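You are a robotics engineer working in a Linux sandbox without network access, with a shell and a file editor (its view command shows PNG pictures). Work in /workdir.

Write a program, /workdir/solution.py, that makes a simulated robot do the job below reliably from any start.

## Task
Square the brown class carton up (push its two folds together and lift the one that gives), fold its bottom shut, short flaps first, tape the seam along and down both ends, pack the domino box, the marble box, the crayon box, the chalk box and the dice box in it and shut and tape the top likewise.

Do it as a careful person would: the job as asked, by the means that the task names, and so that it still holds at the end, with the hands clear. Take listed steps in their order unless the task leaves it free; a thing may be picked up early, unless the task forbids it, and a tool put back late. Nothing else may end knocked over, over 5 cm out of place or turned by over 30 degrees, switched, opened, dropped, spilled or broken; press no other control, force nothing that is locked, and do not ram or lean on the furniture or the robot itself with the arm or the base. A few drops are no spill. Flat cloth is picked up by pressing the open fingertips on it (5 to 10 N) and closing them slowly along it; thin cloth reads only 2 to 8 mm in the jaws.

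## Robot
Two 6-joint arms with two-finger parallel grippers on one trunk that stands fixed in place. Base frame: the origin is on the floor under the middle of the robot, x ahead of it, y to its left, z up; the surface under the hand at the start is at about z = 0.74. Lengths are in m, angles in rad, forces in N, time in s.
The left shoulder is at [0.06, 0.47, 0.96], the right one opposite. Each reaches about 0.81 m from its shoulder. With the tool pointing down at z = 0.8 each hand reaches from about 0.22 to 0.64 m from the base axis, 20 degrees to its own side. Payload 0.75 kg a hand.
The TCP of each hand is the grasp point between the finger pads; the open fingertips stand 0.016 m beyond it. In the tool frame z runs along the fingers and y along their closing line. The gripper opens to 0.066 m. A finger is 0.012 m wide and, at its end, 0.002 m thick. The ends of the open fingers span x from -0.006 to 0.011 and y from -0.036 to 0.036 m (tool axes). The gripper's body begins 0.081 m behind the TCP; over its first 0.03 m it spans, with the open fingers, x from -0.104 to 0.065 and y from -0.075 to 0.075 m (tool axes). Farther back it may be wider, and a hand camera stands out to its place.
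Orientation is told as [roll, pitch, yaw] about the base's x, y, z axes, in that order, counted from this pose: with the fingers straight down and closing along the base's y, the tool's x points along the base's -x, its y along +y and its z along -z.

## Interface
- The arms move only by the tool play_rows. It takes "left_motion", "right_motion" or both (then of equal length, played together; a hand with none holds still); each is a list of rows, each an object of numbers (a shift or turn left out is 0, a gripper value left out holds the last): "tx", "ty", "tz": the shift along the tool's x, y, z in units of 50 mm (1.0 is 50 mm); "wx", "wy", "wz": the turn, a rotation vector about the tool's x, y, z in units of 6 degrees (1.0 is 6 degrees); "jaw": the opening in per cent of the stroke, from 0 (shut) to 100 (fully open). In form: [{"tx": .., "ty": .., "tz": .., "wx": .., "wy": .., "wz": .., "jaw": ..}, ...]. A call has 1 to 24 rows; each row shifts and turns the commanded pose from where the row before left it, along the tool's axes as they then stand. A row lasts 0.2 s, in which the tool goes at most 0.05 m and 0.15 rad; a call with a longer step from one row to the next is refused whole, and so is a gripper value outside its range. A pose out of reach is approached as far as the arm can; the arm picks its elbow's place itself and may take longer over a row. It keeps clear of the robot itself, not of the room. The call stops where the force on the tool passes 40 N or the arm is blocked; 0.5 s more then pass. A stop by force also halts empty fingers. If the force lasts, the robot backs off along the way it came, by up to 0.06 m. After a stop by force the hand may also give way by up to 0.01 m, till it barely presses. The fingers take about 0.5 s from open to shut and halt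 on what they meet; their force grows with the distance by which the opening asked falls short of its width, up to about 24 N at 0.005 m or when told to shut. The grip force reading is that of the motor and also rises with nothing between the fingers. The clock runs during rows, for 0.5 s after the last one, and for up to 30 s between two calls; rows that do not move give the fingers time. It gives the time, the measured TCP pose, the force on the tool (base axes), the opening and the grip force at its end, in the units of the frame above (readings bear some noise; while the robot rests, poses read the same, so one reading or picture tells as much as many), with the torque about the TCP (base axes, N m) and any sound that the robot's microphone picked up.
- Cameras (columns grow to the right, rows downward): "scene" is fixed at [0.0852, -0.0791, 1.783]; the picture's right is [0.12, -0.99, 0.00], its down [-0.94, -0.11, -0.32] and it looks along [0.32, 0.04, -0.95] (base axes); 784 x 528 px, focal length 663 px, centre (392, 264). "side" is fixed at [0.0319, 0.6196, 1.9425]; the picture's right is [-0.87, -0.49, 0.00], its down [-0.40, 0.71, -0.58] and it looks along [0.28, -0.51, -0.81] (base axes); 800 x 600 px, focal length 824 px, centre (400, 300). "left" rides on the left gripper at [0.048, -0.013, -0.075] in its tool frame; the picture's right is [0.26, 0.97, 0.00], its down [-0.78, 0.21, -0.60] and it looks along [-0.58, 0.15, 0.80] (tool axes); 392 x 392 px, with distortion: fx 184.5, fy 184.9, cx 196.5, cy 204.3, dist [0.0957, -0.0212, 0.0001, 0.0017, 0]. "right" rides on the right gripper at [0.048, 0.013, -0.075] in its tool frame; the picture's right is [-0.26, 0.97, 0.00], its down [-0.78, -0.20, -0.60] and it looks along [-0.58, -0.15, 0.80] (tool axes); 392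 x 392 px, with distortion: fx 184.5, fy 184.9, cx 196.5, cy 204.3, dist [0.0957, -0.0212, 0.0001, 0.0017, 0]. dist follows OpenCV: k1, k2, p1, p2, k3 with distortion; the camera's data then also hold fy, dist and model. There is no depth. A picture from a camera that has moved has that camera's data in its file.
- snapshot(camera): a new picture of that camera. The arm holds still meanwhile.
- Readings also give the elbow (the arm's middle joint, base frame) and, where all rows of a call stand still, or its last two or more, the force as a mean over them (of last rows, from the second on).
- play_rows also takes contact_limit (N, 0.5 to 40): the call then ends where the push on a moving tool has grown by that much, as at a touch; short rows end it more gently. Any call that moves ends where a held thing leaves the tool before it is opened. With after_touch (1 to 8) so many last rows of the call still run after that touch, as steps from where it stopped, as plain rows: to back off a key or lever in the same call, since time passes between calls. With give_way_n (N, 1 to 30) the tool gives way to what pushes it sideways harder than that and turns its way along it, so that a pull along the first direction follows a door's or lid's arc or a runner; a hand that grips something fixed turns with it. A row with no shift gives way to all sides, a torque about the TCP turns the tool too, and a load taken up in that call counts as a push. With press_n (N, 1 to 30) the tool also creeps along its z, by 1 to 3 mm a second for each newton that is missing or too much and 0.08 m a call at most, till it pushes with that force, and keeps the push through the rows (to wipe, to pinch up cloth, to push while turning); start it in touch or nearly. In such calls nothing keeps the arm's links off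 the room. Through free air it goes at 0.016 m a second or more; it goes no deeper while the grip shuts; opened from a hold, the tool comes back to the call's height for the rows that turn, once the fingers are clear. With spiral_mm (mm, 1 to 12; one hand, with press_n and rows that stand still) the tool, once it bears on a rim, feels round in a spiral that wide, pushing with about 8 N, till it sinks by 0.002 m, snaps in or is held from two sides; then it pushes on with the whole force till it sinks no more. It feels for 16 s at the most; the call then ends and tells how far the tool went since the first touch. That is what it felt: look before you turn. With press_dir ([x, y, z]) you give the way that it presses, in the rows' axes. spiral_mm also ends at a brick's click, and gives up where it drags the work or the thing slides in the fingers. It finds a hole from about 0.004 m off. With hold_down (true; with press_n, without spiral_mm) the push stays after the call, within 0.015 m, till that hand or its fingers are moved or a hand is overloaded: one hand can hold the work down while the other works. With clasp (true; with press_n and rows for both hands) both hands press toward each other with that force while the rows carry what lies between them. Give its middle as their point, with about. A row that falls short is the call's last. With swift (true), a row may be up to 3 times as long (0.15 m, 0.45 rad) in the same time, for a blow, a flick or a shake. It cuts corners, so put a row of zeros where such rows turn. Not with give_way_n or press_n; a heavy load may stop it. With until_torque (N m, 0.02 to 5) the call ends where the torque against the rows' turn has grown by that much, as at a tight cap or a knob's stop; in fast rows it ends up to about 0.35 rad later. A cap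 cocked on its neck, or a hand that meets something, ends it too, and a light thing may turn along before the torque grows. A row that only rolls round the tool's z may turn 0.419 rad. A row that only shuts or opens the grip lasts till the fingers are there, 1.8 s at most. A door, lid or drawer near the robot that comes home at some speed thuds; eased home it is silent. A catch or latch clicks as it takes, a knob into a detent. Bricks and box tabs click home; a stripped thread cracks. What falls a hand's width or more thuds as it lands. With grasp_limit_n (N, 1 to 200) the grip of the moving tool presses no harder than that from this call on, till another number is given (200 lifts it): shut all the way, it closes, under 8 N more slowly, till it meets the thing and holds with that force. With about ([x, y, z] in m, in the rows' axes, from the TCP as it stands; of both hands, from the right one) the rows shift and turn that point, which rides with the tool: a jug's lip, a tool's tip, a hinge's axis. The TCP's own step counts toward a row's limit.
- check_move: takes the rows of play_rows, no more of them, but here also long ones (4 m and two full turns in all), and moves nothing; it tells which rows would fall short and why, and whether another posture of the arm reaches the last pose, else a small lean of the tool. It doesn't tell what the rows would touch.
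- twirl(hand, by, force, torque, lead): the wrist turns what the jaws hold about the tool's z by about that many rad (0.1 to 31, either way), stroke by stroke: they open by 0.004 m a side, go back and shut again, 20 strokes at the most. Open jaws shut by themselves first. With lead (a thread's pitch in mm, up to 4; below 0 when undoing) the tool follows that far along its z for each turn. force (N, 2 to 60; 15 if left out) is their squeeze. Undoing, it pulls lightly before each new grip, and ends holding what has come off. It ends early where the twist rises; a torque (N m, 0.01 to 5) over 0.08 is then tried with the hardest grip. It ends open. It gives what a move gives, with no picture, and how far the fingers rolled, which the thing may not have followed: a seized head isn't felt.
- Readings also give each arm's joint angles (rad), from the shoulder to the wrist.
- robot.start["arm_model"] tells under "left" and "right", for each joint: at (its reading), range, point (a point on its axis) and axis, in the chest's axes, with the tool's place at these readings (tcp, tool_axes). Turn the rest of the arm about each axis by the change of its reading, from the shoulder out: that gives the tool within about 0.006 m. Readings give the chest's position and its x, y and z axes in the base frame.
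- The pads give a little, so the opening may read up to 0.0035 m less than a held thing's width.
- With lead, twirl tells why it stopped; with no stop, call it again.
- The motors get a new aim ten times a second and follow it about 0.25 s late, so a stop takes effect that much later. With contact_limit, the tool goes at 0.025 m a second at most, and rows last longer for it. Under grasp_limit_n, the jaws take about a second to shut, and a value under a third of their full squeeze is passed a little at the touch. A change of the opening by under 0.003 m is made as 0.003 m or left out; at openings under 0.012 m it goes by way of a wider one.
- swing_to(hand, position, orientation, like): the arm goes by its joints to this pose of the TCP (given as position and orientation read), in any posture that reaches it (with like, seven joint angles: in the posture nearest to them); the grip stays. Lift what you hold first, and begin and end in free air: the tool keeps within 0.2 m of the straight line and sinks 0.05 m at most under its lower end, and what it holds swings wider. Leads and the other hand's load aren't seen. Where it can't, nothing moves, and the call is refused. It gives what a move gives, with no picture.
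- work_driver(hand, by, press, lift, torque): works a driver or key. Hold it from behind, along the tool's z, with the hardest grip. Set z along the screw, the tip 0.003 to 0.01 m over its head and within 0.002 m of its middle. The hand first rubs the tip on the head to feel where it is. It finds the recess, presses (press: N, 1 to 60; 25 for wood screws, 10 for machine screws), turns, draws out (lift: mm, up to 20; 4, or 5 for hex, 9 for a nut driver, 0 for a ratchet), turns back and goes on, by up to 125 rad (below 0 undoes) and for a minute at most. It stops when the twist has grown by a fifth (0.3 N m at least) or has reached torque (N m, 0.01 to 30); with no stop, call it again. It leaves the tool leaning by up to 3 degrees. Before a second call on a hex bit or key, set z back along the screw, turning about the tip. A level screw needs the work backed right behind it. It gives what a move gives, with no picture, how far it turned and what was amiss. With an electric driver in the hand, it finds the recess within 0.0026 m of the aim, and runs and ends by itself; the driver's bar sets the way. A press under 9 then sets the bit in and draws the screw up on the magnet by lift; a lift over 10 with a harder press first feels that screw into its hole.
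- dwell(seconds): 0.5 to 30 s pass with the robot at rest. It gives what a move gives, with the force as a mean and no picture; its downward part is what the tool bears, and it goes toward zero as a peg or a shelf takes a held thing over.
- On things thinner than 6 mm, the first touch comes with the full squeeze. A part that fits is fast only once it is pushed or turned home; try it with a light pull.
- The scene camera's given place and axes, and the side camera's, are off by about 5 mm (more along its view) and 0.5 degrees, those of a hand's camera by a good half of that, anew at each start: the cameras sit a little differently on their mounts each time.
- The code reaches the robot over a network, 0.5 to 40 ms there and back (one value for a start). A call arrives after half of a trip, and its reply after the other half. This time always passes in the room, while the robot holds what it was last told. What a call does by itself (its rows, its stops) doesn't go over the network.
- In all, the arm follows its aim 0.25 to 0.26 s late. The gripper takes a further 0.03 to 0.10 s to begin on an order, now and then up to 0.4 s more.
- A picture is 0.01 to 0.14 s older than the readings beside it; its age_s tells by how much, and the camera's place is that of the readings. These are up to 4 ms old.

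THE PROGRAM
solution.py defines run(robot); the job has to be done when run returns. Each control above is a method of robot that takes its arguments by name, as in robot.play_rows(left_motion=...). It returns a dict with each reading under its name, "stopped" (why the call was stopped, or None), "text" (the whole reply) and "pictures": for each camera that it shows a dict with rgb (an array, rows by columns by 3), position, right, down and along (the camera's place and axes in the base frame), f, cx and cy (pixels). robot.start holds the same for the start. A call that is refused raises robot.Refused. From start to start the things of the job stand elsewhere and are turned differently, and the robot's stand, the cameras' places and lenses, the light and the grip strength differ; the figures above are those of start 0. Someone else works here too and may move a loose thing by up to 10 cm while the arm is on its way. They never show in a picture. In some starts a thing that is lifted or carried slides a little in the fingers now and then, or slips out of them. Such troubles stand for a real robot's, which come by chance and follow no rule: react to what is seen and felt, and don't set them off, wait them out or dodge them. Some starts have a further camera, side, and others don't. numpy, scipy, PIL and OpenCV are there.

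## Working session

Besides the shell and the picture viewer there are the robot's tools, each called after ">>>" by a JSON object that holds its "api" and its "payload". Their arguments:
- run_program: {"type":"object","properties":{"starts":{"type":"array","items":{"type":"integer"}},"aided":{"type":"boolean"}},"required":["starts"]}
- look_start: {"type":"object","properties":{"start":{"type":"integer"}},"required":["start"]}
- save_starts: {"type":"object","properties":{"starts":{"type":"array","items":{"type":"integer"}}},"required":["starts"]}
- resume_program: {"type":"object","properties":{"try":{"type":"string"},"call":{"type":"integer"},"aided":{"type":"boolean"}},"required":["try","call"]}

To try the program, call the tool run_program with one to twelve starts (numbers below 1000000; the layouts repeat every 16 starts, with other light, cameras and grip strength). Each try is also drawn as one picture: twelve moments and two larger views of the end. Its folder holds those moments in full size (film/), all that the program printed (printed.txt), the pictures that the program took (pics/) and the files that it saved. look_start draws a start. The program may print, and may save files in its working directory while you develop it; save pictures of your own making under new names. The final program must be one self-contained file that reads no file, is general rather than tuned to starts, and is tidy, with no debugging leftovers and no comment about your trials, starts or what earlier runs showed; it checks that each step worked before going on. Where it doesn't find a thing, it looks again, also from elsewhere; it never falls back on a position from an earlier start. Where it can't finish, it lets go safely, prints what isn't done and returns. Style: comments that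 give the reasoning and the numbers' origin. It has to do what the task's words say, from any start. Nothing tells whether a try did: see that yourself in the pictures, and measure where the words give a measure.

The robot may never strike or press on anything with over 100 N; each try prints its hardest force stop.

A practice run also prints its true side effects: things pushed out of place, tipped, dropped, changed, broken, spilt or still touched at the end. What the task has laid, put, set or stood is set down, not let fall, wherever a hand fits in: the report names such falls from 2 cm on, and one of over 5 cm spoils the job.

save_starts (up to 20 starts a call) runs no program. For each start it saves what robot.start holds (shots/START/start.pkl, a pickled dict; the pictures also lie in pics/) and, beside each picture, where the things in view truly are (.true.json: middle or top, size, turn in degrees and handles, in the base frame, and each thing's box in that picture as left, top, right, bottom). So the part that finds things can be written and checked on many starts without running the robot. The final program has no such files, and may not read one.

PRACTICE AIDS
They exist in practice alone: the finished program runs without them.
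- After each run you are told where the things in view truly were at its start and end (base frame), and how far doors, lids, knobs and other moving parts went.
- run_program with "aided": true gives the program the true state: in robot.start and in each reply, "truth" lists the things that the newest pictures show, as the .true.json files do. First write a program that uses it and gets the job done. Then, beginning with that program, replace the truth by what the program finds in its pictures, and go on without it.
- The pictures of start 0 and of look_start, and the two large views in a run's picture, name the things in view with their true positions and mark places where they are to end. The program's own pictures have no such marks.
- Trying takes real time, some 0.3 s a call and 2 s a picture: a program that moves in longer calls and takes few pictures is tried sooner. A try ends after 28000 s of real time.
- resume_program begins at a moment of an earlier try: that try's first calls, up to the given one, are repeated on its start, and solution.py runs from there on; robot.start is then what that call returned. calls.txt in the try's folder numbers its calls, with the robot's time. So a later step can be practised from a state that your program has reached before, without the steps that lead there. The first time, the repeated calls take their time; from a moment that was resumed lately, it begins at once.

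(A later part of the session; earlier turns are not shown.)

```bash
cd /workdir; sed -n 272,580p src/40_job.py
```

```text
        self.carton = goal

    def fetch(self):
        """Have the right hand drag the carton to where the left hand can take hold of it too."""
        for _ in range(3):
            if self.room_to_hold(self.carton) > 0.012:
                return
            places = replace(self.carton, middle=np.array([0.38, -0.16, 0]), yaw=-45).nearby(0.04)
            goal = roomiest(places, self.room_to_hold, 'hold the carton', enough=0.03)
            self.note('fetch', goal, self.room_to_hold(goal))
            self.take_hold(['right'])
            self.haul(goal, ['right'], pieces=3)
            self.arms.settle('right', rounds=2, limit=0.025)
            self.leave(goal, 'right')
        raise Snag('the carton is out of the left hand\'s reach')

    def spread_and_leave(self):
        """Bend the long flaps outward, out of the way; card keeps about half of a bend."""
        self.haul(replace(self.carton, flaps={**self.carton.flaps, 'near': -32, 'far': -32}))
        self.check('spread')
        self.haul(replace(self.carton, flaps={**self.carton.flaps, 'near': -13, 'far': -13}), pieces=1)
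        self.arms.settle(*HANDS, rounds=2, limit=0.025)
        self.leave(self.carton, *HANDS)

    def room_to_shut(self, carton, floor=-1):
        def rooms():
            yield self.clearance(carton.footprint()) + 0.008
            yield reach('left', [folder_pose(carton, angle) for angle in range(-12, 59, 14)], 0)
            for pose in straddle_pose(carton), anchor_pose(carton, 90), end_pusher_pose(carton, 'left', 115):
                yield reach('left', [pose])
            for pose in end_pusher_pose(carton, 'right', -15), span_pose(carton, 0.06):
                yield reach('right', [pose])
            for face, along in (END, 0), (TOP, 0.13):
                yield reach('right', [holding(gun_pose(carton, face.place(along, 0, 0.03), face.tilt))])
        return least_of(rooms(), floor)

    def bench(self, rim):
        """The place at which the carton is shut and taped: both hands and the gun have to reach it."""
        best = roomiest(Carton(np.array([0.37, -0.165, 0]), -47, rim).nearby(0.04, 10), self.room_to_shut, 'shut the carton', enough=0.03)
        self.note('bench', best, self.room_to_shut(best))
        return best

    def keep_at_bench(self, needed):
        """The light carton wanders as it is worked on, and is brought back when that leaves too little room."""
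        goal = replace(self.bench(self.carton.rim), corner=self.carton.corner, flaps=self.carton.flaps)
        goal.yaw = near_angle(goal.yaw, self.carton.yaw)
        needed = min(needed, self.room_to_shut(goal) - 0.008)
        self.note('room', self.room_to_shut(self.carton), needed)
        if max(self.carton.flaps[side] for side in SIDES) > 20:
            self.slide(goal, lambda carton: self.room_to_shut(carton) > needed)
        for _ in range(2):
            if self.room_to_shut(self.carton) > needed:
                return
            self.fetch()
            self.take_hold()
            self.haul(goal, lift=0.01)
            self.arms.settle(*HANDS, rounds=2, free=Z, limit=0.025)
            self.leave(goal, *HANDS)

    def shear(self, corner):
        """Hold the standing carton at this corner angle for a while."""
        start = self.carton
        goal = roomiest(replace(start, corner=corner).nearby(), lambda goal, floor: least_of(
            (self.room_to_hold(start.toward(goal, part), floor) for part in (1, 0.6)), floor), 'pull the carton square')
        self.note('shear', self.room_to_hold(start), goal, self.room_to_hold(goal))
        self.haul(goal, pieces=3)
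        self.arms.settle(*HANDS, rounds=2, limit=0.025)
        self.check('sheared')
        self.arms.wait(30)
        self.haul(replace(self.carton, corner=90), pieces=3)

    def true_up(self):
        """The creases spring back to a slant, at which the push on the short flaps would flatten the carton. Pulled
        as far past square and kept there, they settle near square. The long flaps are then spread."""
        past = 47
        for attempt in range(5):
            slant = 90 - self.carton.corner
            if abs(slant) < 6 and max(self.carton.flaps[side] for side in SIDES) < -6:
                return
            self.fetch()
            self.take_hold()
            if abs(slant) >= 6:
                # A crease keeps about three quarters of any further bend.
                past = min(past + slant / 0.75, 60) if attempt and slant > 0 else past
                self.shear(90 + (past if slant > 0 else -35))
            self.haul(replace(self.bench(self.carton.rim), flaps=self.carton.flaps), lift=0.012)
            self.spread_and_leave()
        raise Snag('the carton does not stay square')

    # -------------------------------------------------------- shutting
    def fold_short_flaps(self):
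        """Both at once, so that the two pushes cancel and the light carton stays where it is."""
        self.keep_at_bench(0.004)
        arms, carton = self.arms, self.carton

        def poses(angle):
            return {end: end_pusher_pose(carton, end, angle) for end in ENDS}

        self.arrive(poses(min(carton.flaps[end] for end in ENDS) - 15), dict.fromkeys(HANDS, 50))
        # Card keeps more of a sharper bend, but the boxes leave room for only 20 degrees past level.
        for angles in np.array_split(np.linspace(-5, 110 if carton.rim == RIM_ON_BOTTOM else 115, 13), 5):
            arms.track(poses, angles)
            if max(arms.force(hand)[2] for hand in HANDS) > 18:
                raise Snag('a short flap does not give')
        arms.settle(*HANDS, rounds=2)
        self.check('short in')
        arms.wait(30)
        arms.track(poses, (100, 80, 60, 45))
        self.withdraw(*HANDS)
        self.park()
        self.carton = self.eyes.carton(replace(carton, flaps={**carton.flaps, 'left': 68, 'right': 68}))
        if min(self.carton.flaps[end] for end in ENDS) < 45:
            raise Snag('a short flap has not stayed down')

    def crease_far_flap(self):
        """A long flap jams on short flaps that have sprung up, so the right hand holds those down until the far flap
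        is over them. That flap is creased in the left hand's grip, since a push would only shove the carton along."""
        arms, carton = self.arms, self.carton
        self.arrive({'right': span_pose(carton, 0.05)}, {'right': 100}, back=0.03)
        arms.go('right', span_pose(carton, -0.008), step=0.012)
        arms.settle('right', rounds=2)
        self.arrive({'left': folder_pose(carton, carton.flaps['far'])}, {'left': 100})
        self.pinch('left')

        def folder(angle):
            return {'left': folder_pose(carton, angle)}

        arms.track(folder, np.linspace(carton.flaps['far'], 58, 10)[1:], pieces=3, limit=0.025)
        self.check('far in')
        arms.wait(4)
        arms.track(folder, (48, 38), limit=0.025)
        arms.let_go({'left': 70})
        self.withdraw('left', by=0.07)

    def fold_far_flap(self):
        self.keep_at_bench(0.018)
        arms, carton = self.arms, self.carton
        creased = carton.flaps['far'] > 20
        if not creased:
            self.crease_far_flap()
            carton.flaps = {**carton.flaps, 'left': 90, 'right': 90, 'far': 35}

        def pusher(angle):
            return {'left': anchor_pose(carton, angle)}

        self.arrive(pusher(15), {'left': 0}, back=0.02)
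        arms.track(pusher, range(22, 72, 6), pieces=3)
        if not creased:
            arms.yield_up('right')
            arms.shift('right', 0.12 * Z, step=0.02)
        arms.track(pusher, (80, 90), pieces=2, free=Z)
        arms.press('left', 13)
        arms.settle('left', rounds=2, free=Z)
        self.park('right')
        self.see_held('far')

    def see_held(self, side):
        """See where the carton has got to, now that the left hand holds this flap down."""
        before, self.carton = self.carton, self.eyes.carton(replace(self.carton, flaps={**self.carton.flaps, side: 90}))
        moved = np.linalg.norm(self.carton.corners() - before.corners(), axis=1).max()
        if moved > 0.05 or self.arms.missing('left')[2] > 0.015:
            raise Snag('the carton has slid from under the left hand')

    def fold_near_flap(self):
        """The left hand holds the carton down meanwhile, and then takes over both flaps."""
        arms, carton = self.arms, self.carton

        def pusher(angle):
            return {'right': side_pusher_pose(carton, angle)}

        first = min(carton.flaps['near'], 20) - 15
        self.arrive(pusher(first), {'right': 100})
        arms.track(pusher, np.linspace(first, 68, 10)[1:], pieces=4)
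        carton.flaps = {**carton.flaps, 'near': 45}
        arms.track(pusher, (78, 88), pieces=2, free=Z)
        arms.press('right', 7)
        self.unload('left')
        self.straddle()
        self.withdraw('right', by=0.1)
        self.park('right')
        self.see_held('near')

    def shut(self):
        """Fold whatever is not down yet, the short flaps first. The left hand stays on the long flaps."""
        if min(self.carton.flaps[side] for side in SIDES) > 20 and self.seam_taped().sum() > 2:
            self.keep_at_bench(0.012)
            self.straddle()
            return
        if self.carton.flaps['far'] <= 20 and min(self.carton.flaps[end] for end in ENDS) < 45:
            self.true_up()
            self.fold_short_flaps()
        self.fold_far_flap()
        self.fold_near_flap()

    def straddle(self):
        pose = straddle_pose(self.carton)
        self.arrive({'left': shifted(pose, 0.015 * Z)}, {'left': 100}, back=0.02)
        self.arms.go('left', pose, step=0.006)
        self.arms.press('left', 13)
        self.arms.settle('left', rounds=2, free=Z)

    # -------------------------------------------------------- taping
    @staticmethod
    def way_to(gun):
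        """Poses from high above the gun down to its handle. If the gun points straight away from the shoulder, the
        wrist would be stretched out and rolled to its stop: the hand then comes in on a curve and grips a little askew."""
        def path(option):
            skew, side = option
            keys = [shifted(holding(replace(gun, yaw=gun.yaw + side * (skew + swing)).pose()), height * Z)
                    for swing, height in ((35, 0.26), (25, 0.11), (0, 0.04), (0, 0))]
            return [between(a, b, part) for a, b in zip(keys, keys[1:-1]) for part in np.arange(4) / 4] + keys[-2:]

        return path(roomiest(itertools.product((0, 4, 8, 12), (-1, 1)), lambda option, floor: reach('right', path(option)),
                             'take the gun', enough=0.015))

    def take_gun(self):
        arms = self.arms
        arms.travel({'right': self.way_to(self.gun)[0]}, {'right': 90})
        self.find_gun([self.eyes.view('right')])
        path = self.way_to(self.gun)
        arms.travel({'right': path[0]})
        arms.follow({'right': path[1:-2]})
        arms.correct('right')
        arms.go('right', path[-2])
        arms.settle('right')
        gun, seen = self.gun, self.find_gun([self.eyes.view('right')])
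        if np.linalg.norm(seen.handle - gun.handle) > 0.02:
            raise Snag('the gun has been moved')
        path = self.way_to(self.gun)
        arms.go('right', path[-1], step=0.015)
        arms.settle('right', rounds=1)
        arms.grip({'right': 0})
        if not 0.017 < arms.width('right') < 0.028:
            raise Snag('the handle of the gun is not in the fingers')
        self.load = 'right', self.put_gun_back
        arms.follow({'right': path[-2::-1]}, step=0.025)

    def find_gun(self, views=()):
        self.gun = views and self.eyes.gun_in(views, self.gun) or self.eyes.gun()
        # It lands up to 1 cm from where it is put, which must not add up; farther off, someone has given it a new place.
        if not self.gun_home or np.linalg.norm(self.gun.handle - self.gun_home.handle) > 0.035:
            self.gun_home = self.gun
        self.things.update(self.gun.blocks())
        return self.gun

    def put_gun_back(self):
        arms, path = self.arms, self.way_to(self.gun_home)
        arms.travel({'right': path[0]}, step=0.035)
        arms.follow({'right': path[1:-3]})
        arms.correct('right')
        arms.follow({'right': path[-3:-1]})
        arms.settle('right', rounds=3)
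        arms.go('right', shifted(path[-1], -0.004 * Z), step=0.01)
        arms.let_go({'right': 90})
        self.load = None
        arms.follow({'right': path[-2::-1]})

    def tape_half(self):
        """From the middle along the seam and down the right end, while the left hand holds the carton and its flaps."""
        self.shut()
        self.take_gun()
        taper = Taper(self.arms, self.carton)
        taper.draw(-0.02)
        self.note('seam', taper.side, taper.level)
        taper.end(0.004 * self.short_ends)
        taper.fly((0.16, 0.05, 90), (0.1, 0.1, 66))
        self.put_gun_back()
        self.unload('left')
        self.withdraw('left', by=0.08)
        self.park()
        self.carton = self.eyes.carton(self.carton)
        if not self.seam_taped()[6:].all():
            raise Snag('the tape has a gap')
        poses = (end_viewing_pose(self.carton, skew) for skew in (0, -15, -30, -45))
        self.arms.travel({'right': roomiest(poses, lambda pose, floor: reach('right', [pose]), 'look at the end')})
        taped = self.eyes.view('right').taped(self.carton, END, (-0.011, -0.03, -0.048))
        self.park('right')
        self.short_ends = 0 if taped.all() else self.short_ends + 1
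        if self.short_ends:
            raise Snag('the tape does not reach down the end')

    def seam_taped(self):
        """Whether each twelfth of the seam, from left to right, has tape on it."""
        return self.eyes.view().taped(self.carton, TOP, (np.arange(12) - 5.5) * LENGTH / 12)

    def turn_round(self):
        """The gun would twist in the fingers if it pushed on the left end, so the carton is turned half round instead."""
        goal = self.bench(self.carton.rim)
        self.slide(replace(goal, yaw=goal.yaw + 180, flaps=self.carton.flaps), lambda carton: self.room_to_shut(half_turned(carton)) > 0.012)
        self.carton = half_turned(self.carton)

    # -------------------------------------------------------- carrying between the hands
    def plan_clasps(self, path, edge, options):
        """The best holds for the left hand on this edge and the right hand on the opposite one, and the room they leave."""
        def room(clasp):
            ends = [backed(clasp.pose(box, -ROOM), 0.03) for box in (path[0], path[-1])]
            return self.hand_room(clasp.hand, [ends[0]] + [clasp.pose(box, 0) for box in path] + [ends[1]])

        clasps = [roomiest((Clasp(hand, edge * (sign, sign, 1), *option) for option in options), lambda clasp, floor: room(clasp),
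                           'clasp the carton', least=-np.inf) for hand, sign in zip(HANDS, (1, -1))]
        return min(map(room, clasps)), clasps

    def carry(self, path, clasps, give, outcome):
        """Clasp the carton so that each soft arm gives way by `give` (about 2 mm a newton), and take it through these poses."""
        arms = self.arms

        def poses(box, squeeze):
            return {clasp.hand: clasp.pose(box, squeeze) for clasp in clasps}
```

```bash
cd /workdir; cat src/00_head.py src/10_arms.py
```

```text
"""Square up a carton, shut and tape its bottom, pack five boxes in it, and shut and tape its top."""
import itertools
from dataclasses import dataclass, field, replace
from functools import cached_property, partial

import cv2
import numpy as np
from scipy.optimize import least_squares
from scipy.spatial.transform import Rotation

# ---------------------------------------------------------------- geometry
# Lengths are in m and angles in degrees, except for joints (rad). A pose is (TCP, tool axes as columns).
X, Y, Z = np.eye(3)
HANDS = ('left', 'right')
TABLE = 0.74
TIP = 0.016          # the fingertips stand this far beyond the TCP
STROKE = 0.066       # the widest opening


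class Snag(Exception):
    """A step cannot be planned or did not go as planned."""


def sin(deg):
    return np.sin(np.radians(deg))


def cos(deg):
    return np.cos(np.radians(deg))


def unit(v):
    return np.asarray(v, float) / np.linalg.norm(v)


def way(deg):
    """The level direction at this bearing from the base's x."""
    return np.array([cos(deg), sin(deg), 0.0])


def bearing(v):
    return np.degrees(np.arctan2(v[1], v[0]))


def level(v):
    return np.array([v[0], v[1], 0.0])


def near_angle(deg, ref, period=360):
    return ref + (deg - ref + period / 2) % period - period / 2


def turn(axis, deg):
    k = np.cross(np.eye(3), unit(axis))
    return np.eye(3) + sin(deg) * k + (1 - cos(deg)) * k @ k


CUBE = np.array(list(itertools.product((-0.5, 0.5), repeat=3)))
CIRCLE = np.array([way(deg) for deg in range(0, 360, 30)])


def cuboid(middle, yaw, size):
    return middle + (CUBE * size) @ turn(Z, yaw).T


def lean(toward, deg):
    """The tool's z when the hand's body leans this way from upright."""
    return -Z * cos(deg) - unit(toward) * sin(deg)


def frame(z, x):
    """Tool axes with this z, and x (the hand camera's side) as near to the given way as can be."""
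    z = unit(z)
    x = unit(x - z * (z @ x))
    return np.column_stack([x, np.cross(z, x), z])


def tip_at(point, axes, side=0.0):
    """The pose that puts a fingertip, `side` from the middle along the tool's y, at this point."""
    return point - axes[:, 2] * TIP - axes[:, 1] * side, axes


def shifted(pose, by):
    return pose[0] + by, pose[1]


def backed(pose, by):
    return shifted(pose, -by * pose[1][:, 2])


def between(a, b, part):
    twist = Rotation.from_matrix(a[1].T @ b[1]).as_rotvec()
    return a[0] + (b[0] - a[0]) * part, a[1] @ Rotation.from_rotvec(twist * part).as_matrix()


def rows_needed(a, b, step):
    """A row turns by 4 rad for each metre of its step, and stays under the robot's limit of 0.15 rad."""
    angle = np.arccos(np.clip((np.trace(a[1].T @ b[1]) - 1) / 2, -1, 1))
    return int(max(1, np.ceil(np.linalg.norm(b[0] - a[0]) / step), np.ceil(angle / np.clip(4 * step, 0.05, 0.14))))


# ---------------------------------------------------------------- the arm's kinematics
# Link lengths and joint ranges as robot.start["arm_model"] gives them; the third of the seven joints is fixed.
SHOULDER = {'left': np.array([0.06, 0.47, 0.96]), 'right': np.array([0.06, -0.47, 0.96])}
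MIRROR = {'left': -1.0, 'right': 1.0}
ELBOW = np.array([0.06, 0.0, 0.3])
UPPER_ARM, FOREARM, WRIST_TO_TCP = np.linalg.norm(ELBOW), 0.3, 0.2
ELBOW_SET = np.arctan2(ELBOW[0], ELBOW[2])
JOINT_LOW = np.array([-3.054, -1.815, 0.035, -3.054, -1.8326, -3.054])
JOINT_HIGH = np.array([3.054, 1.2217, 3.1067, 3.054, 2.199, 3.054])
TOOL_IN_WRIST = np.array([[0, 0, 1.0], [0, 1, 0], [-1, 0, 0]])
TOOL_DOWN = np.diag([-1.0, 1, -1])


def spin(axis, rad):
    c, s, i, j = np.cos(rad), np.sin(rad), (axis + 1) % 3, (axis + 2) % 3
    m = np.eye(3)
    m[i, i], m[i, j], m[j, i], m[j, j] = c, -s, s, c
    return m


def forward(hand, q):
    s = MIRROR[hand]
    upper = spin(2, s * q[0]) @ spin(1, q[1])
    fore = upper @ spin(1, q[2] - np.pi / 2)
    axes = fore @ spin(0, s * q[3]) @ spin(1, q[4]) @ spin(0, s * q[5]) @ TOOL_IN_WRIST
    return SHOULDER[hand] + upper @ ELBOW + fore[:, 0] * FOREARM + axes[:, 2] * WRIST_TO_TCP, axes


def inverse(hand, pose, near=None):
    """The joints for a pose, whatever their ranges, or None. The wrist can take a pose in two ways: the one nearer
    to `near` is given, or else the usual one, unless the wrist is nearly straight and would be wound up twice."""
    s, d = MIRROR[hand], pose[0] - pose[1][:, 2] * WRIST_TO_TCP - SHOULDER[hand]
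    far = np.linalg.norm(d)
    if not 0.05 < far < UPPER_ARM + FOREARM - 0.001:
        return None
    yaw = np.arctan2(d[1], d[0])
    pitch = np.arctan2(np.hypot(d[0], d[1]), d[2]) - ELBOW_SET - np.arccos(
        (UPPER_ARM ** 2 + far ** 2 - FOREARM ** 2) / (2 * UPPER_ARM * far))
    bend = np.pi + ELBOW_SET - np.arccos((UPPER_ARM ** 2 + FOREARM ** 2 - far ** 2) / (2 * UPPER_ARM * FOREARM))
    m = (spin(2, yaw) @ spin(1, pitch + bend - np.pi / 2)).T @ pose[1] @ TOOL_IN_WRIST.T
    both = [np.array([s * yaw, pitch, bend, s * np.arctan2(k * m[1, 0], -k * m[2, 0]),
                      k * np.arccos(np.clip(m[0, 0], -1, 1)), s * np.arctan2(k * m[0, 1], k * m[0, 2])]) for k in (1, -1)]
    if near is None:
        return both[bool(both[0][4] < 0.8 and abs(both[0][3]) + abs(both[0][5]) > 4.4)]
    return min((near_angle(q, near, 2 * np.pi) for q in both), key=lambda q: np.abs(q - near).sum())


def reach(hand, poses, least_bend=0.25):
    """The room (m) that is left to the arm along these poses: to full stretch, to being folded up against its own
    shoulder, to the joints' ends and to a straight wrist (0.1 rad counts as 0.02 m). Below zero, it cannot do them."""
    room, q = 1.0, None
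    for pose in poses:
        far = np.linalg.norm(pose[0] - pose[1][:, 2] * WRIST_TO_TCP - SHOULDER[hand])
        room = min(room, 0.602 - far, far - 0.145)
        q = inverse(hand, pose, q)
        if q is not None:
            room = min(room, 0.2 * min((q - JOINT_LOW).min(), (JOINT_HIGH - q).min(), abs(q[4]) - least_bend))
    return room


def hand_points(pose, opening):
    """Points on the hull of the gripper: fingers, rail, both cameras and wrist housing (sizes from its data sheet)."""
    w, rail = opening / 2, 0.075
    finger = [(x * back / 0.08, w + 0.002 + 0.45 * back, TIP - back) for back in (0, 0.015, 0.03, 0.045, 0.06, 0.08) for x in (-0.018, 0.018)]
    half = finger + [(0.025, rail, -0.083), (-0.025, rail, -0.083), (0.025, rail, -0.11), (-0.025, rail, -0.11),
                     (0.062, 0.02, -0.072), (0.062, 0.02, -0.11), (-0.06, 0.022, -0.085), (-0.104, 0.022, -0.088),
                     (-0.104, 0.022, -0.125), (0.03, 0.03, -0.16), (-0.03, 0.03, -0.16), (0.03, 0.03, -0.22), (-0.03, 0.03, -0.22)]
    return pose[0] + np.vstack([half, np.multiply(half, (1, -1, 1))]) @ pose[1].T


class Arms:
    """Moves the two arms. The joints are soft, so each hand has an aim (where the tool is to be) and a bias
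    (how far beyond the aim the motors are sent), which grows with what the readings show to be missing.
    All poses are true ones, in which the joints' offsets are allowed for, except for what is read and sent."""

    def __init__(self, robot):
        self.robot, self.reply, self.sounds = robot, robot.start, []
        self.sent, self.aim, self.bias = {}, {}, {}
        self.jaw = {hand: 100 for hand in HANDS}
        self.offsets = {hand: np.zeros(6) for hand in HANDS}
        for hand in HANDS:
            self.sent[hand] = self.read_pose(hand)
            self.yield_up(hand)

    def read_pose(self, hand):
        axes = Rotation.from_euler('xyz', self.reply[hand + '_orientation']).as_matrix() @ TOOL_DOWN
        return np.array(self.reply[hand + '_position']), axes

    def joints(self, hand):
        return np.array(self.reply[hand + '_joint angles'])[[0, 1, 3, 4, 5, 6]] + self.offsets[hand]

    def pose(self, hand):
        return forward(hand, self.joints(hand))

    def force(self, hand):
        return np.array(self.reply[hand + '_contact_force'])

    def width(self, hand):
        return self.reply[hand + '_grip_width']

    def missing(self, hand):
        return self.aim[hand][0] - self.pose(hand)[0]

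    def call(self, name, **arguments):
        try:
            reply = getattr(self.robot, name)(**arguments)
        except self.robot.Refused as refusal:
            raise Snag(str(refusal)) from refusal
        if 'left_position' in reply:
            self.reply = reply
        for line in reply['text'].splitlines():
            if line.startswith('heard:'):
                self.sounds += [word.strip() for word in line[len('heard:'):].split(',')]
        return reply

    def wait(self, seconds):
        self.call('dwell', seconds=seconds)

    def yield_up(self, hand):
        """Aim at where the tool is: the next move takes the load off it."""
        self.aim[hand], self.bias[hand] = self.pose(hand), (np.zeros(3), np.eye(3))

    def command(self, hand, pose):
        """What to send for the pose with the bias on it, or with as much of the bias as the arm can reach."""
        shift, twist = self.bias[hand]
        full = pose[0] + shift, twist @ pose[1]
        for part in (1, 0.75, 0.5, 0.25, 0):
            joints = inverse(hand, between(pose, full, part))
            if joints is not None:
                return forward(hand, joints - self.offsets[hand])
        raise Snag(f'the {hand} arm does not reach {pose[0].round(2)}')

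    def follow(self, paths, jaws=None, step=0.03, **options):
        """Take each hand through its poses (the same number for both), in straight lines of `step` a row."""
        rows, last = {hand: [] for hand in paths}, dict(self.sent)
        for poses in zip(*paths.values()):
            goals = {hand: self.command(hand, pose) for hand, pose in zip(paths, poses)}
            count = max(rows_needed(last[hand], goal, step) for hand, goal in goals.items())
            for hand, goal in goals.items():
                rows[hand] += [between(last[hand], goal, (i + 1) / count) for i in range(count)]
                last[hand] = goal
        for first in range(0, len(next(iter(rows.values()))), 24):
            self.play({hand: rows[hand][first:first + 24] for hand in paths}, jaws or {}, options)
        for hand in paths:
            self.aim[hand] = paths[hand][-1]

    def play(self, rows, jaws, options):
        motions, ends = {}, {}
        for hand, poses in rows.items():
            motion = motions[hand + '_motion'] = []
            for (p0, r0), (p1, r1) in zip([self.sent[hand]] + poses, poses):
                twist = Rotation.from_matrix(r0.T @ r1).as_rotvec(degrees=True) / 6
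                motion.append(dict(zip(('tx', 'ty', 'tz', 'wx', 'wy', 'wz'), map(float, [*r0.T @ (p1 - p0) / 0.05, *twist]))))
            if hand in jaws:
                motion[0]['jaw'] = self.jaw[hand] = float(jaws[hand])
            ends[hand] = poses[-1]
        reply = self.call('play_rows', **motions, **options)
        self.sent.update(ends)
        short = [hand for hand in rows if hand + ' hand out of reach' in reply['text']]
        if reply['stopped'] or short:
            # The robot then counts on from where the tool is; after a stop by force it does so for both hands.
            for hand in HANDS if 'force' in (reply['stopped'] or '') else short or rows:
                self.sent[hand] = self.read_pose(hand)
                self.yield_up(hand)
            raise Snag(reply['stopped'] or f'the {short[0]} arm fell short of its pose')

    def go(self, hand, pose, jaw=None, **options):
        self.follow({hand: [pose]}, None if jaw is None else {hand: jaw}, **options)

    def shift(self, hand, by, **options):
        self.go(hand, shifted(self.aim[hand], by), **options)

    def grip(self, jaws):
        self.follow({hand: [self.aim[hand]] for hand in jaws}, jaws)

    def let_go(self, jaws):
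        """Take the load off first, or the hands would spring away as the fingers open."""
        for hand in jaws:
            self.yield_up(hand)
        self.follow({hand: [self.aim[hand]] for hand in jaws}, step=0.01)
        self.grip(jaws)

    def correct(self, hand, free=None, gain=0.8, limit=0.045):
        """Add what is missing to the bias, but not along `free`, the way in which the hand bears on something."""
        shift, twist = self.bias[hand]
        error = self.missing(hand)
        if free is not None:
            error = error - free * (free @ error)
        shift = shift + gain * error
        off = Rotation.from_matrix(self.aim[hand][1] @ self.pose(hand)[1].T).as_rotvec()
        twist = (Rotation.from_rotvec(gain * off) * Rotation.from_matrix(twist)).as_rotvec()
        self.bias[hand] = (shift * min(1, limit / (np.linalg.norm(shift) + 1e-9)),
                           Rotation.from_rotvec(twist * min(1, 0.12 / (np.linalg.norm(twist) + 1e-9))).as_matrix())
        return np.linalg.norm(error)

    def settle(self, *hands, tolerance=0.003, rounds=4, free=None, limit=0.045):
        """Creep onto the aim. Returns how far the worse hand still is from it."""
        for done in range(rounds + 1):
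            before = dict(self.bias)
            error = max([self.correct(hand, free, limit=limit) for hand in hands])
            if error < tolerance or done == rounds:
                self.bias = before
                return error
            self.follow({hand: [self.aim[hand]] for hand in hands}, step=0.01)

    def track(self, poses_at, values, pieces=1, step=0.012, free=None, limit=0.045):
        """Follow {hand: pose} = poses_at(value) through the values under load, correcting after each piece."""
        for piece in np.array_split(np.asarray(values, float), pieces):
            poses = [poses_at(value) for value in piece]
            self.follow({hand: [p[hand] for p in poses] for hand in poses[0]}, step=step)
            for hand in poses[0]:
                self.correct(hand, free, limit=limit)

    def press(self, hand, newtons, limit=0.055):
        """Send the hand on downward until it reads this force; a stretched arm gives about 2 mm a newton."""
        for _ in range(7):
            lack = newtons - self.force(hand)[2]
            shift, twist = self.bias[hand]
            if self.missing(hand)[2] > 0.015:
                raise Snag(f'there is nothing under the {hand} hand to press on')
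            if lack < 1 or shift[2] <= -limit:
                return
            self.bias[hand] = shift - Z * min(0.0018 * lack, 0.012), twist
            self.go(hand, self.aim[hand], step=0.006)

    def touch_down(self, *hands):
        """Sink onto what is just below. Friction in the joints is steady on the way, so a rise in force is the touch."""
        self.follow({hand: [shifted(self.aim[hand], -0.006 * Z)] for hand in hands}, step=0.006)
        free = {hand: self.force(hand)[2] for hand in hands}
        for _ in range(12):
            sinking = [hand for hand in hands if self.force(hand)[2] - free[hand] < 3]
            if not sinking:
                return
            self.follow({hand: [shifted(self.aim[hand], -0.003 * Z)] for hand in sinking})
        raise Snag('nothing was felt under the hand')

    def travel(self, goals, jaws=None, step=0.045):
        """Through free air, joint by joint (which keeps to the joints' ranges), never below the straight line."""
        paths = {}
        for hand, goal in goals.items():
            self.bias[hand] = np.zeros(3), np.eye(3)
            start, end = inverse(hand, self.sent[hand], self.joints(hand)), inverse(hand, goal)
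            if end is None:
                raise Snag(f'the {hand} arm does not reach {goal[0].round(2)}')
            paths[hand] = (self.joints(hand) if start is None else start + self.offsets[hand]), end
        count = int(np.ceil(max(np.abs(b - a).max() for a, b in paths.values()) / 0.11)) + 1
        for hand, (start, end) in paths.items():
            paths[hand] = []
            for part in np.arange(1, count + 1) / count:
                pose = forward(hand, start + (end - start) * part)
                raised = shifted(pose, Z * max(0, between(forward(hand, start), goals[hand], part)[0][2] - pose[0][2]))
                paths[hand].append(raised if reach(hand, [raised]) > 0 else pose)
        self.follow(paths, jaws, step)
        self.aim.update(goals)
```

```bash
cd /workdir; cat src/30_poses.py src/35_tape.py
```

```text
# ---------------------------------------------------------------- where the hands go
PARKED = {'left': (np.array([0.22, 0.55, 1.12]), TOOL_DOWN), 'right': (np.array([0.22, -0.62, 1.12]), TOOL_DOWN)}
ROOM = 0.025         # room that is enough, in reach and around things: more than the arms' and cameras' errors
FINGER = STROKE / 2


def roomiest(options, room, what, enough=ROOM, least=0.0):
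    """The first option that leaves enough room, or else the one that leaves most."""
    best, most = None, least
    for option in options:
        found = room(option, most)
        if found >= enough:
            return option
        if found > most:
            best, most = option, found
    if best is None:
        raise Snag(f'there is no room to {what}')
    return best


def least_of(rooms, floor):
    """The least of some rooms, which are worked out only while the result can still beat `floor`."""
    least = np.inf
    for room in rooms:
        least = min(least, room)
        if least <= floor:
            break
    return least


def stop_pose(blank, ahead, corner=0):
    """Shut fingers on the table at the left fold. As the wall there rises they climb it and then lean back, so
    that the hand clears both the wall and the goods behind it."""
    z = 0.055 * np.clip((corner - 30) / 35, 0, 1)
    point = blank.at(-LENGTH / 2 - 0.012 + z * cos(corner) / sin(max(corner, 30)), ahead, z)
    return tip_at(point, frame(lean(-blank.u, max(20, corner - 52)), -blank.ahead))


def lifter_pose(blank, corner, radius=WIDTH):
    """Open fingers side by side at the right fold, which rises on an arc as the carton opens to `corner`."""
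    point = blank.at(LENGTH / 2 + radius * cos(corner) + 0.018, z=radius * sin(corner))
    return tip_at(point, frame(lean(blank.u, 15), blank.u))


def pinch_pose(carton, side, along, tilt, angle):
    """Fingers astride a long flap that stands at `angle`, the hand tilted in its plane toward the right end."""
    point = carton.on_flap(side, angle, FLAP - 0.02, along)
    up = unit(point - carton.on_flap(side, angle, 0, along))
    return point, frame(-up * cos(tilt) - carton.u * sin(tilt), -carton.u)


def haul_poses(carton):
    """Each hand holds a long flap toward its own shoulder. The left one has to lean, and stays 2 cm over the short flap."""
    return {'left': pinch_pose(carton, 'far', -0.06, -42, carton.flaps['far']),
            'right': pinch_pose(carton, 'near', 0.085, 5, carton.flaps['near'])}


def end_pusher_pose(carton, end, angle):
    """The fingertips of the hand of that end behind its short flap."""
    body = lean(-carton.u, 40) if end == 'left' else lean(carton.u, 5)
    return tip_at(carton.on_flap(end, angle, 0.062, off=0.007), frame(body, -carton.u))


def span_pose(carton, z):
    """Open fingers that hold both short flaps down, leaning out of the way of the far flap and the left hand."""
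    axes = frame(-Z - 0.4 * carton.u + 0.18 * carton.n, -carton.n)
    return tip_at(carton.at(-0.052, -0.012, z), axes, FINGER * np.sign(axes[:, 1] @ -carton.u))


def folder_pose(carton, angle):
    """The left hand's hold on the far flap, tilted so far that the hand passes the left end as it folds the flap."""
    return pinch_pose(carton, 'far', -0.095, -67, angle)


def side_pusher_pose(carton, angle):
    """One open finger behind the near flap; the other passes over it and comes down on the far flap."""
    axes = turn(carton.u, 25 * np.clip(1 - angle / 85, 0, 1)) @ frame(lean(carton.u, 10), -carton.u)
    # While the flap is upright the push is level and tends to shove the carton, so it acts near the free edge.
    radius = np.interp(angle, (0, 35, 85), (0.066, 0.074, WIDTH / 2 - FINGER + 0.002))
    return tip_at(carton.on_flap('near', angle, radius, 0.015, 0.004), axes, FINGER * np.sign(axes[:, 1] @ -carton.n))


def straddle_pose(carton):
    """One finger on each long flap, with the seam between them, at the left end and leaning away from the gun."""
    return tip_at(carton.at(-0.09, z=0.001), frame(lean(-carton.u, 45), -carton.u))


def anchor_pose(carton, angle):
    """Shut fingers on the far flap, leaning away from the seam so that the other hand passes."""
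    out = unit(carton.n - 0.7 * carton.u)
    return tip_at(carton.on_flap('far', angle, 0.056, -0.05, 0.001), frame(lean(out, 48), carton.n))


def end_viewing_pose(carton, skew):
    """Upright beyond the right end, with the camera, which looks in between the fingers, on the outside."""
    return carton.at(LENGTH / 2 + 0.08, z=0.07), frame(-Z, way(carton.yaw + skew))


def box_grip(box, toward, pitch, camera, tilt=0):
    """Fingers across a box, their tips 19 mm under its top. The hand leans by `pitch` toward one end (1 or -1),
    which leaves the box level, and by `tilt` to the side. `camera` is 1 with the camera toward that end, or else -1."""
    along = toward * way(box.yaw)
    return tip_at(box.top - 0.019 * Z, turn(along, tilt) @ frame(lean(along, pitch), camera * along))


# Toward which end and which side of the carton each box goes. Boxes of like height lie side by side, so that the
# finger between them clears the first one's edge. There is no room left on the floor for the dice box.
SLOTS = {'domino': (-1, -1), 'marble': (-1, 1), 'crayon': (1, 1), 'chalk': (1, -1), 'dice': (1, 1)}
ALOFT = 0.15            # a box that is carried so high passes over the others even when it swings and the arm sags
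PACKING_PITCH = 16      # the hand leans away from the carton's end by this, for its camera to pass the short flap


def slot(carton, name):
    """A box in its place in the carton: 12 mm from the end wall, or on the crayon box."""
    (end, side), (length, width, height) = SLOTS[name], BOXES[name]
    u, n, floor = LENGTH / 2 - 0.014 - length / 2, 0.018 + width / 2, FLOOR
    if name == 'dice':
        u, n, floor = 0.052, 0.018 + BOXES['crayon'][1] / 2, FLOOR + BOXES['crayon'][2]
    return Block(carton.at(end * u, side * n, floor + height - carton.rim), carton.yaw, length, width, height)


def stowing(carton, name):
    """The hand's way from above the flaps to a box's place. Its fingers widen to 0.15 m, so that it can be upright only
    in the middle of the carton: as it sinks and moves out to the wall, it rolls about the box's inner lower edge."""
    (end, side), box = SLOTS[name], slot(carton, name)
    point, axes = box_grip(box, -end, PACKING_PITCH, -1)
    edge, poses = box.top - box.height * Z - side * box.width / 2 * carton.n, []
    for height, tilt, inward in (0.215, 2, 1), (0.11, 4, 0.8), (0.07, 12, 0.4), (0.045, 18, 0.12), (0, 21, 0):
        roll = turn(carton.u, side * tilt * (0.75 if name == 'dice' else 1))
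        away = inward * (0.3 * level(carton.middle - box.top) + 0.7 * (carton.middle - box.top) @ carton.n * carton.n)
        poses.append((edge + roll @ (point - edge) + away + Z * max(0, FLOOR + height - edge[2], 0.4 * height), roll @ axes))
    return poses


@dataclass
class Clasp:
    """Open fingers round an upright edge of the carton, which centres itself between them; on a flat wall they would
    slip. `edge` is the place held, in the carton's own axes. The hand's body stands up from the level by `pitch`, with
    the camera above (1) or below (-1), and turns toward its own shoulder by up to `give`."""
    hand: str
    edge: np.ndarray
    pitch: float
    camera: int
    give: float = 0.0

    @property
    def out(self):
        return unit(level(self.edge))

    def pose(self, box, squeeze):
        middle, axes = box
        split = unit(np.sign(level(self.edge)))
        skew = np.clip(0.4 * near_angle(bearing(SHOULDER[self.hand] - middle - axes @ self.edge) - bearing(axes @ split), 0), -self.give, self.give)
        out = turn(Z, skew) @ split
        # As the carton rolls over, the pitch goes through zero, so that the hand's body is the upper part again.
        side, pitch = turn(out, -skew) @ Z, self.pitch * axes[2, 2]
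        # The fingertips span a right angle, so their middle is half the opening from the edge (less their own width).
        tips = self.edge - turn(Z, -skew) @ split * (FINGER - 0.006) - self.out * squeeze
        point, tool = tip_at(tips, frame(-out * cos(pitch) - side * sin(pitch), self.camera * side))
        return middle + axes @ point, axes @ tool


def gun_pose(carton, place, tilt):
    """The gun upright with its roller at place = (u, n, z), the handle raised by `tilt` from the left end."""
    along = carton.u * cos(tilt) - Z * sin(tilt)
    return carton.at(*place), np.column_stack([along, np.cross(-carton.n, along), -carton.n])


# ---------------------------------------------------------------- taping
@dataclass
class Face:
    """A face of the carton that takes tape, in the carton's (u, n, z). The tilt is one at which the roller alone
    touches it. The tape takes from about 5 N on, and the squeeze is how far the soft arm has to be sent in for that.
    Under that load the arm gives way across the seam by the drift."""
    origin: np.ndarray
    along: np.ndarray
    out: np.ndarray
    tilt: float
    squeeze: float
    drift: float

    def place(self, along, side, off):
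        return self.origin + along * self.along + side * Y + (ROLLER_RADIUS + off) * self.out


TOP, END = Face(np.zeros(3), X, Z, 66, 0.024, 0.008), Face(LENGTH / 2 * X, Z, X, 135, 0.021, -0.005)
RIP_EVERY = 0.02       # the reel is heard each time that this much tape has been laid on the seam


class Taper:
    """Rolls tape onto the seam. The roller is 0.2 m from the fingers and so up to 0.02 m from where it is read,
    while the tape takes only within 0.013 m of the seam. So it goes by ear: the reel rips only while tape is laid.
    The roller is never steered under load, for 2 N across it turn the gun in the fingers."""

    def __init__(self, arms, carton):
        self.arms, self.carton = arms, carton
        self.top, self.handle = replace(TOP), arms.width('right')
        self.place, self.tilt = np.array([0.07, 0, 0.1]), self.top.tilt       # where the roller is sent
        self.side = 0.011        # how far beside the seam the roller reads when it is on it
        self.level = 0.005       # and how high it reads when it is on the top
        self.ripped_at = np.inf  # where along the top the reel was last heard
        self.sag = np.zeros(3)
        arms.travel({'right': holding(gun_pose(carton, self.place, self.tilt))})
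        self.move([(np.array([0.07, 0, 0.075]), self.tilt)])
        self.sag = Z * (self.place - self.read())[2]

    def read(self):
        return (held(self.arms.pose('right'))[0] - self.carton.at(0)) @ turn(Z, self.carton.yaw)

    def move(self, stations, step=0.012):
        """Send the roller on straight lines through these (place, tilt)."""
        poses = []
        for place, tilt in stations:
            for part in np.linspace(0, 1, 2 + int(abs(tilt - self.tilt) / 8))[1:]:
                # Beyond the right end the arm is at full stretch; with the gun less steep the hand stays nearer.
                choice = [holding(gun_pose(self.carton, self.place + part * (place - self.place), self.tilt + part * (tilt - self.tilt) - less))
                          for less in range(0, 25, 2)]
                poses.append(next((pose for pose in choice if reach('right', [pose]) > 0.005), choice[0]))
            self.place, self.tilt = place, tilt
        self.arms.follow({'right': poses}, step=step)

    def fly(self, *stations, step=0.02):
        """Through free air by these (u, z, tilt), reckoned from the top as it was felt."""
        self.move([(np.array([u, self.side, z + self.level]) + self.sag, tilt) for u, z, tilt in stations], step)

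    def rips(self):
        count, self.arms.sounds = self.arms.sounds.count('rip'), []
        return count

    def pried(self):
        """From 7 N or so on, the gun levers the fingers apart, and would next turn in them."""
        return self.arms.width('right') > self.handle + 0.0005

    def press_on(self, face, along, side, hover=0.015):
        """Returns how far beside `side` the roller has come to bear."""
        goal = face.place(along, side - face.drift, hover) + self.level * Z
        self.move([(goal + self.sag, face.tilt)], step=0.02)
        self.handle = self.arms.width('right')
        for done in range(14):
            if (self.read() - face.place(along, side, 0)) @ face.out < -0.02:
                break       # it has missed the face, or the gun has turned in the fingers
            error = goal - self.read()
            error -= face.out * (error @ face.out)
            lack = face.squeeze - (self.read() + self.sag - self.place) @ face.out
            if lack < 0.003 or self.pried():
                beside = self.read()[1] - side
                face.drift += 0.6 * beside
                if face is self.top:
                    self.level = self.read()[2] - ROLLER_RADIUS
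                return beside
            # It gets over its place while it is still free.
            free = lack > 0.7 * face.squeeze
            inward = min(lack, 0.014) if done > 2 or np.linalg.norm(error) < 0.004 or not free else 0
            self.move([(self.place + 0.7 * error * free - inward * face.out, face.tilt)])
        raise Snag('the roller does not meet the carton')

    def press_true(self, face, along, side, hover=0.015):
        if abs(self.press_on(face, along, side, hover)) > 0.005:
            self.lift(face)
            self.press_on(face, along, side, hover)

    def lift(self, face):
        self.move([(self.place + (face.squeeze + 0.02) * face.out, face.tilt)])

    def roll(self, face, end, step):
        """Roll toward `end`. Yields where the roller is after each step, and whether it has run off an edge."""
        forth, track = np.sign(end - self.read() @ face.along) * face.along, [self.read()] * 2
        while (end * face.along - track[-1]) @ forth > 0:
            if (self.place - self.sag - track[-1]) @ forth > 0.05:
                raise Snag('the roller is caught')
            self.move([(self.place + step * forth, face.tilt)])
            track.append(self.read())
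            yield track[-1] @ face.along, (track[-3] - track[-1]) @ face.out > 0.007

    def find_seam(self, near):
        """Dab the top in a row across the seam; the seam is in the middle of the dabs that take. The reel rips only
        on a new spot, so the row is staggered."""
        sides, taken = {}, []
        for index in sorted(range(-5, 6), key=abs):
            if not taken or index - 1 in taken or index + 1 in taken:
                spot = max(np.clip(near, 0.0, 0.02) + np.array([-0.008, 0.04]), key=lambda spot: abs(spot + 0.008 - self.ripped_at))
                self.rips()
                self.press_on(self.top, spot, self.side + 0.008 * index)
                along, sides[index], _ = self.read()
                if self.rips():
                    taken.append(index)
                    self.ripped_at = along
                note('   dab', spot, index, self.read(), index in taken)
                self.lift(self.top)
        if not taken:
            raise Snag('the tape does not take on the seam')
        self.side = np.mean([sides.get(end + step, sides[end]) for end, out in ((min(taken), -1), (max(taken), 1)) for step in (0, out)])

    def draw(self, start):
        """Lay tape on the top from `start` to the right edge. Where the reel falls silent the roller has left
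        the seam: that is found anew, and the gap is done again."""
        for _ in range(4):
            self.press_true(self.top, start, self.side)
            self.ripped_at = start = self.read()[0]
            whole = True
            for at, off_edge in self.roll(self.top, 0.17, 0.009):
                note('   top', at, self.read(), self.arms.sounds, off_edge, self.arms.force('right'))
                if off_edge and at < LENGTH / 2 - 0.02:
                    raise Snag('the gun has turned in the fingers')
                if off_edge:
                    break
                self.ripped_at = at if self.rips() else self.ripped_at
                # There is more way between two rips while the gun leans into the stroke, and at the edge.
                whole = at - self.ripped_at < (2.6 if at > 0.09 or at - start < 0.05 else 1.8) * RIP_EVERY
                if not whole:
                    break
            self.lift(self.top)
            if whole:
                return
            start = max(start, self.ripped_at - 0.015)
            self.find_seam(start)
        raise Snag('the roller keeps leaving the seam')

    def end(self, higher):
        """Tape the upper half of the right end in one stroke downward; the lower half takes the other side's tape.
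        Under the load the gun rocks, so that the roller is some 6 mm lower than it reads."""
        for aside, harder in (0, 0), (-0.004, 0.004), (-0.014, 0.004), (0.011, 0.004), (0, 0.008):
            face = replace(END, squeeze=END.squeeze + harder)
            self.fly((0.17, 0.05, 95))
            self.rips()
            self.press_true(face, higher - 0.003, self.side + aside, 0.025)
            count = self.rips()
            note('   bite', face.squeeze, face.drift, self.read(), count, self.arms.force('right') @ turn(Z, self.carton.yaw), self.arms.width('right') * 10)
            for at, _ in self.roll(face, self.level - 0.037 - higher, 0.006):
                count += self.rips()
                # The push falls off as the arm sinks, and is made up.
                if self.arms.force('right') @ self.carton.u < 6 and not self.pried():
                    self.place = self.place - 0.0012 * face.out
                note('   end', at, self.read(), count, self.arms.force('right') @ turn(Z, self.carton.yaw), self.arms.width('right') * 10)
            self.lift(face)
            self.fly((0.175, -0.015, 112), step=0.004)      # near full stretch, the shoulder lifts the gun only slowly
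            if count >= 2:
                return
        raise Snag('the tape does not take on the end')
```

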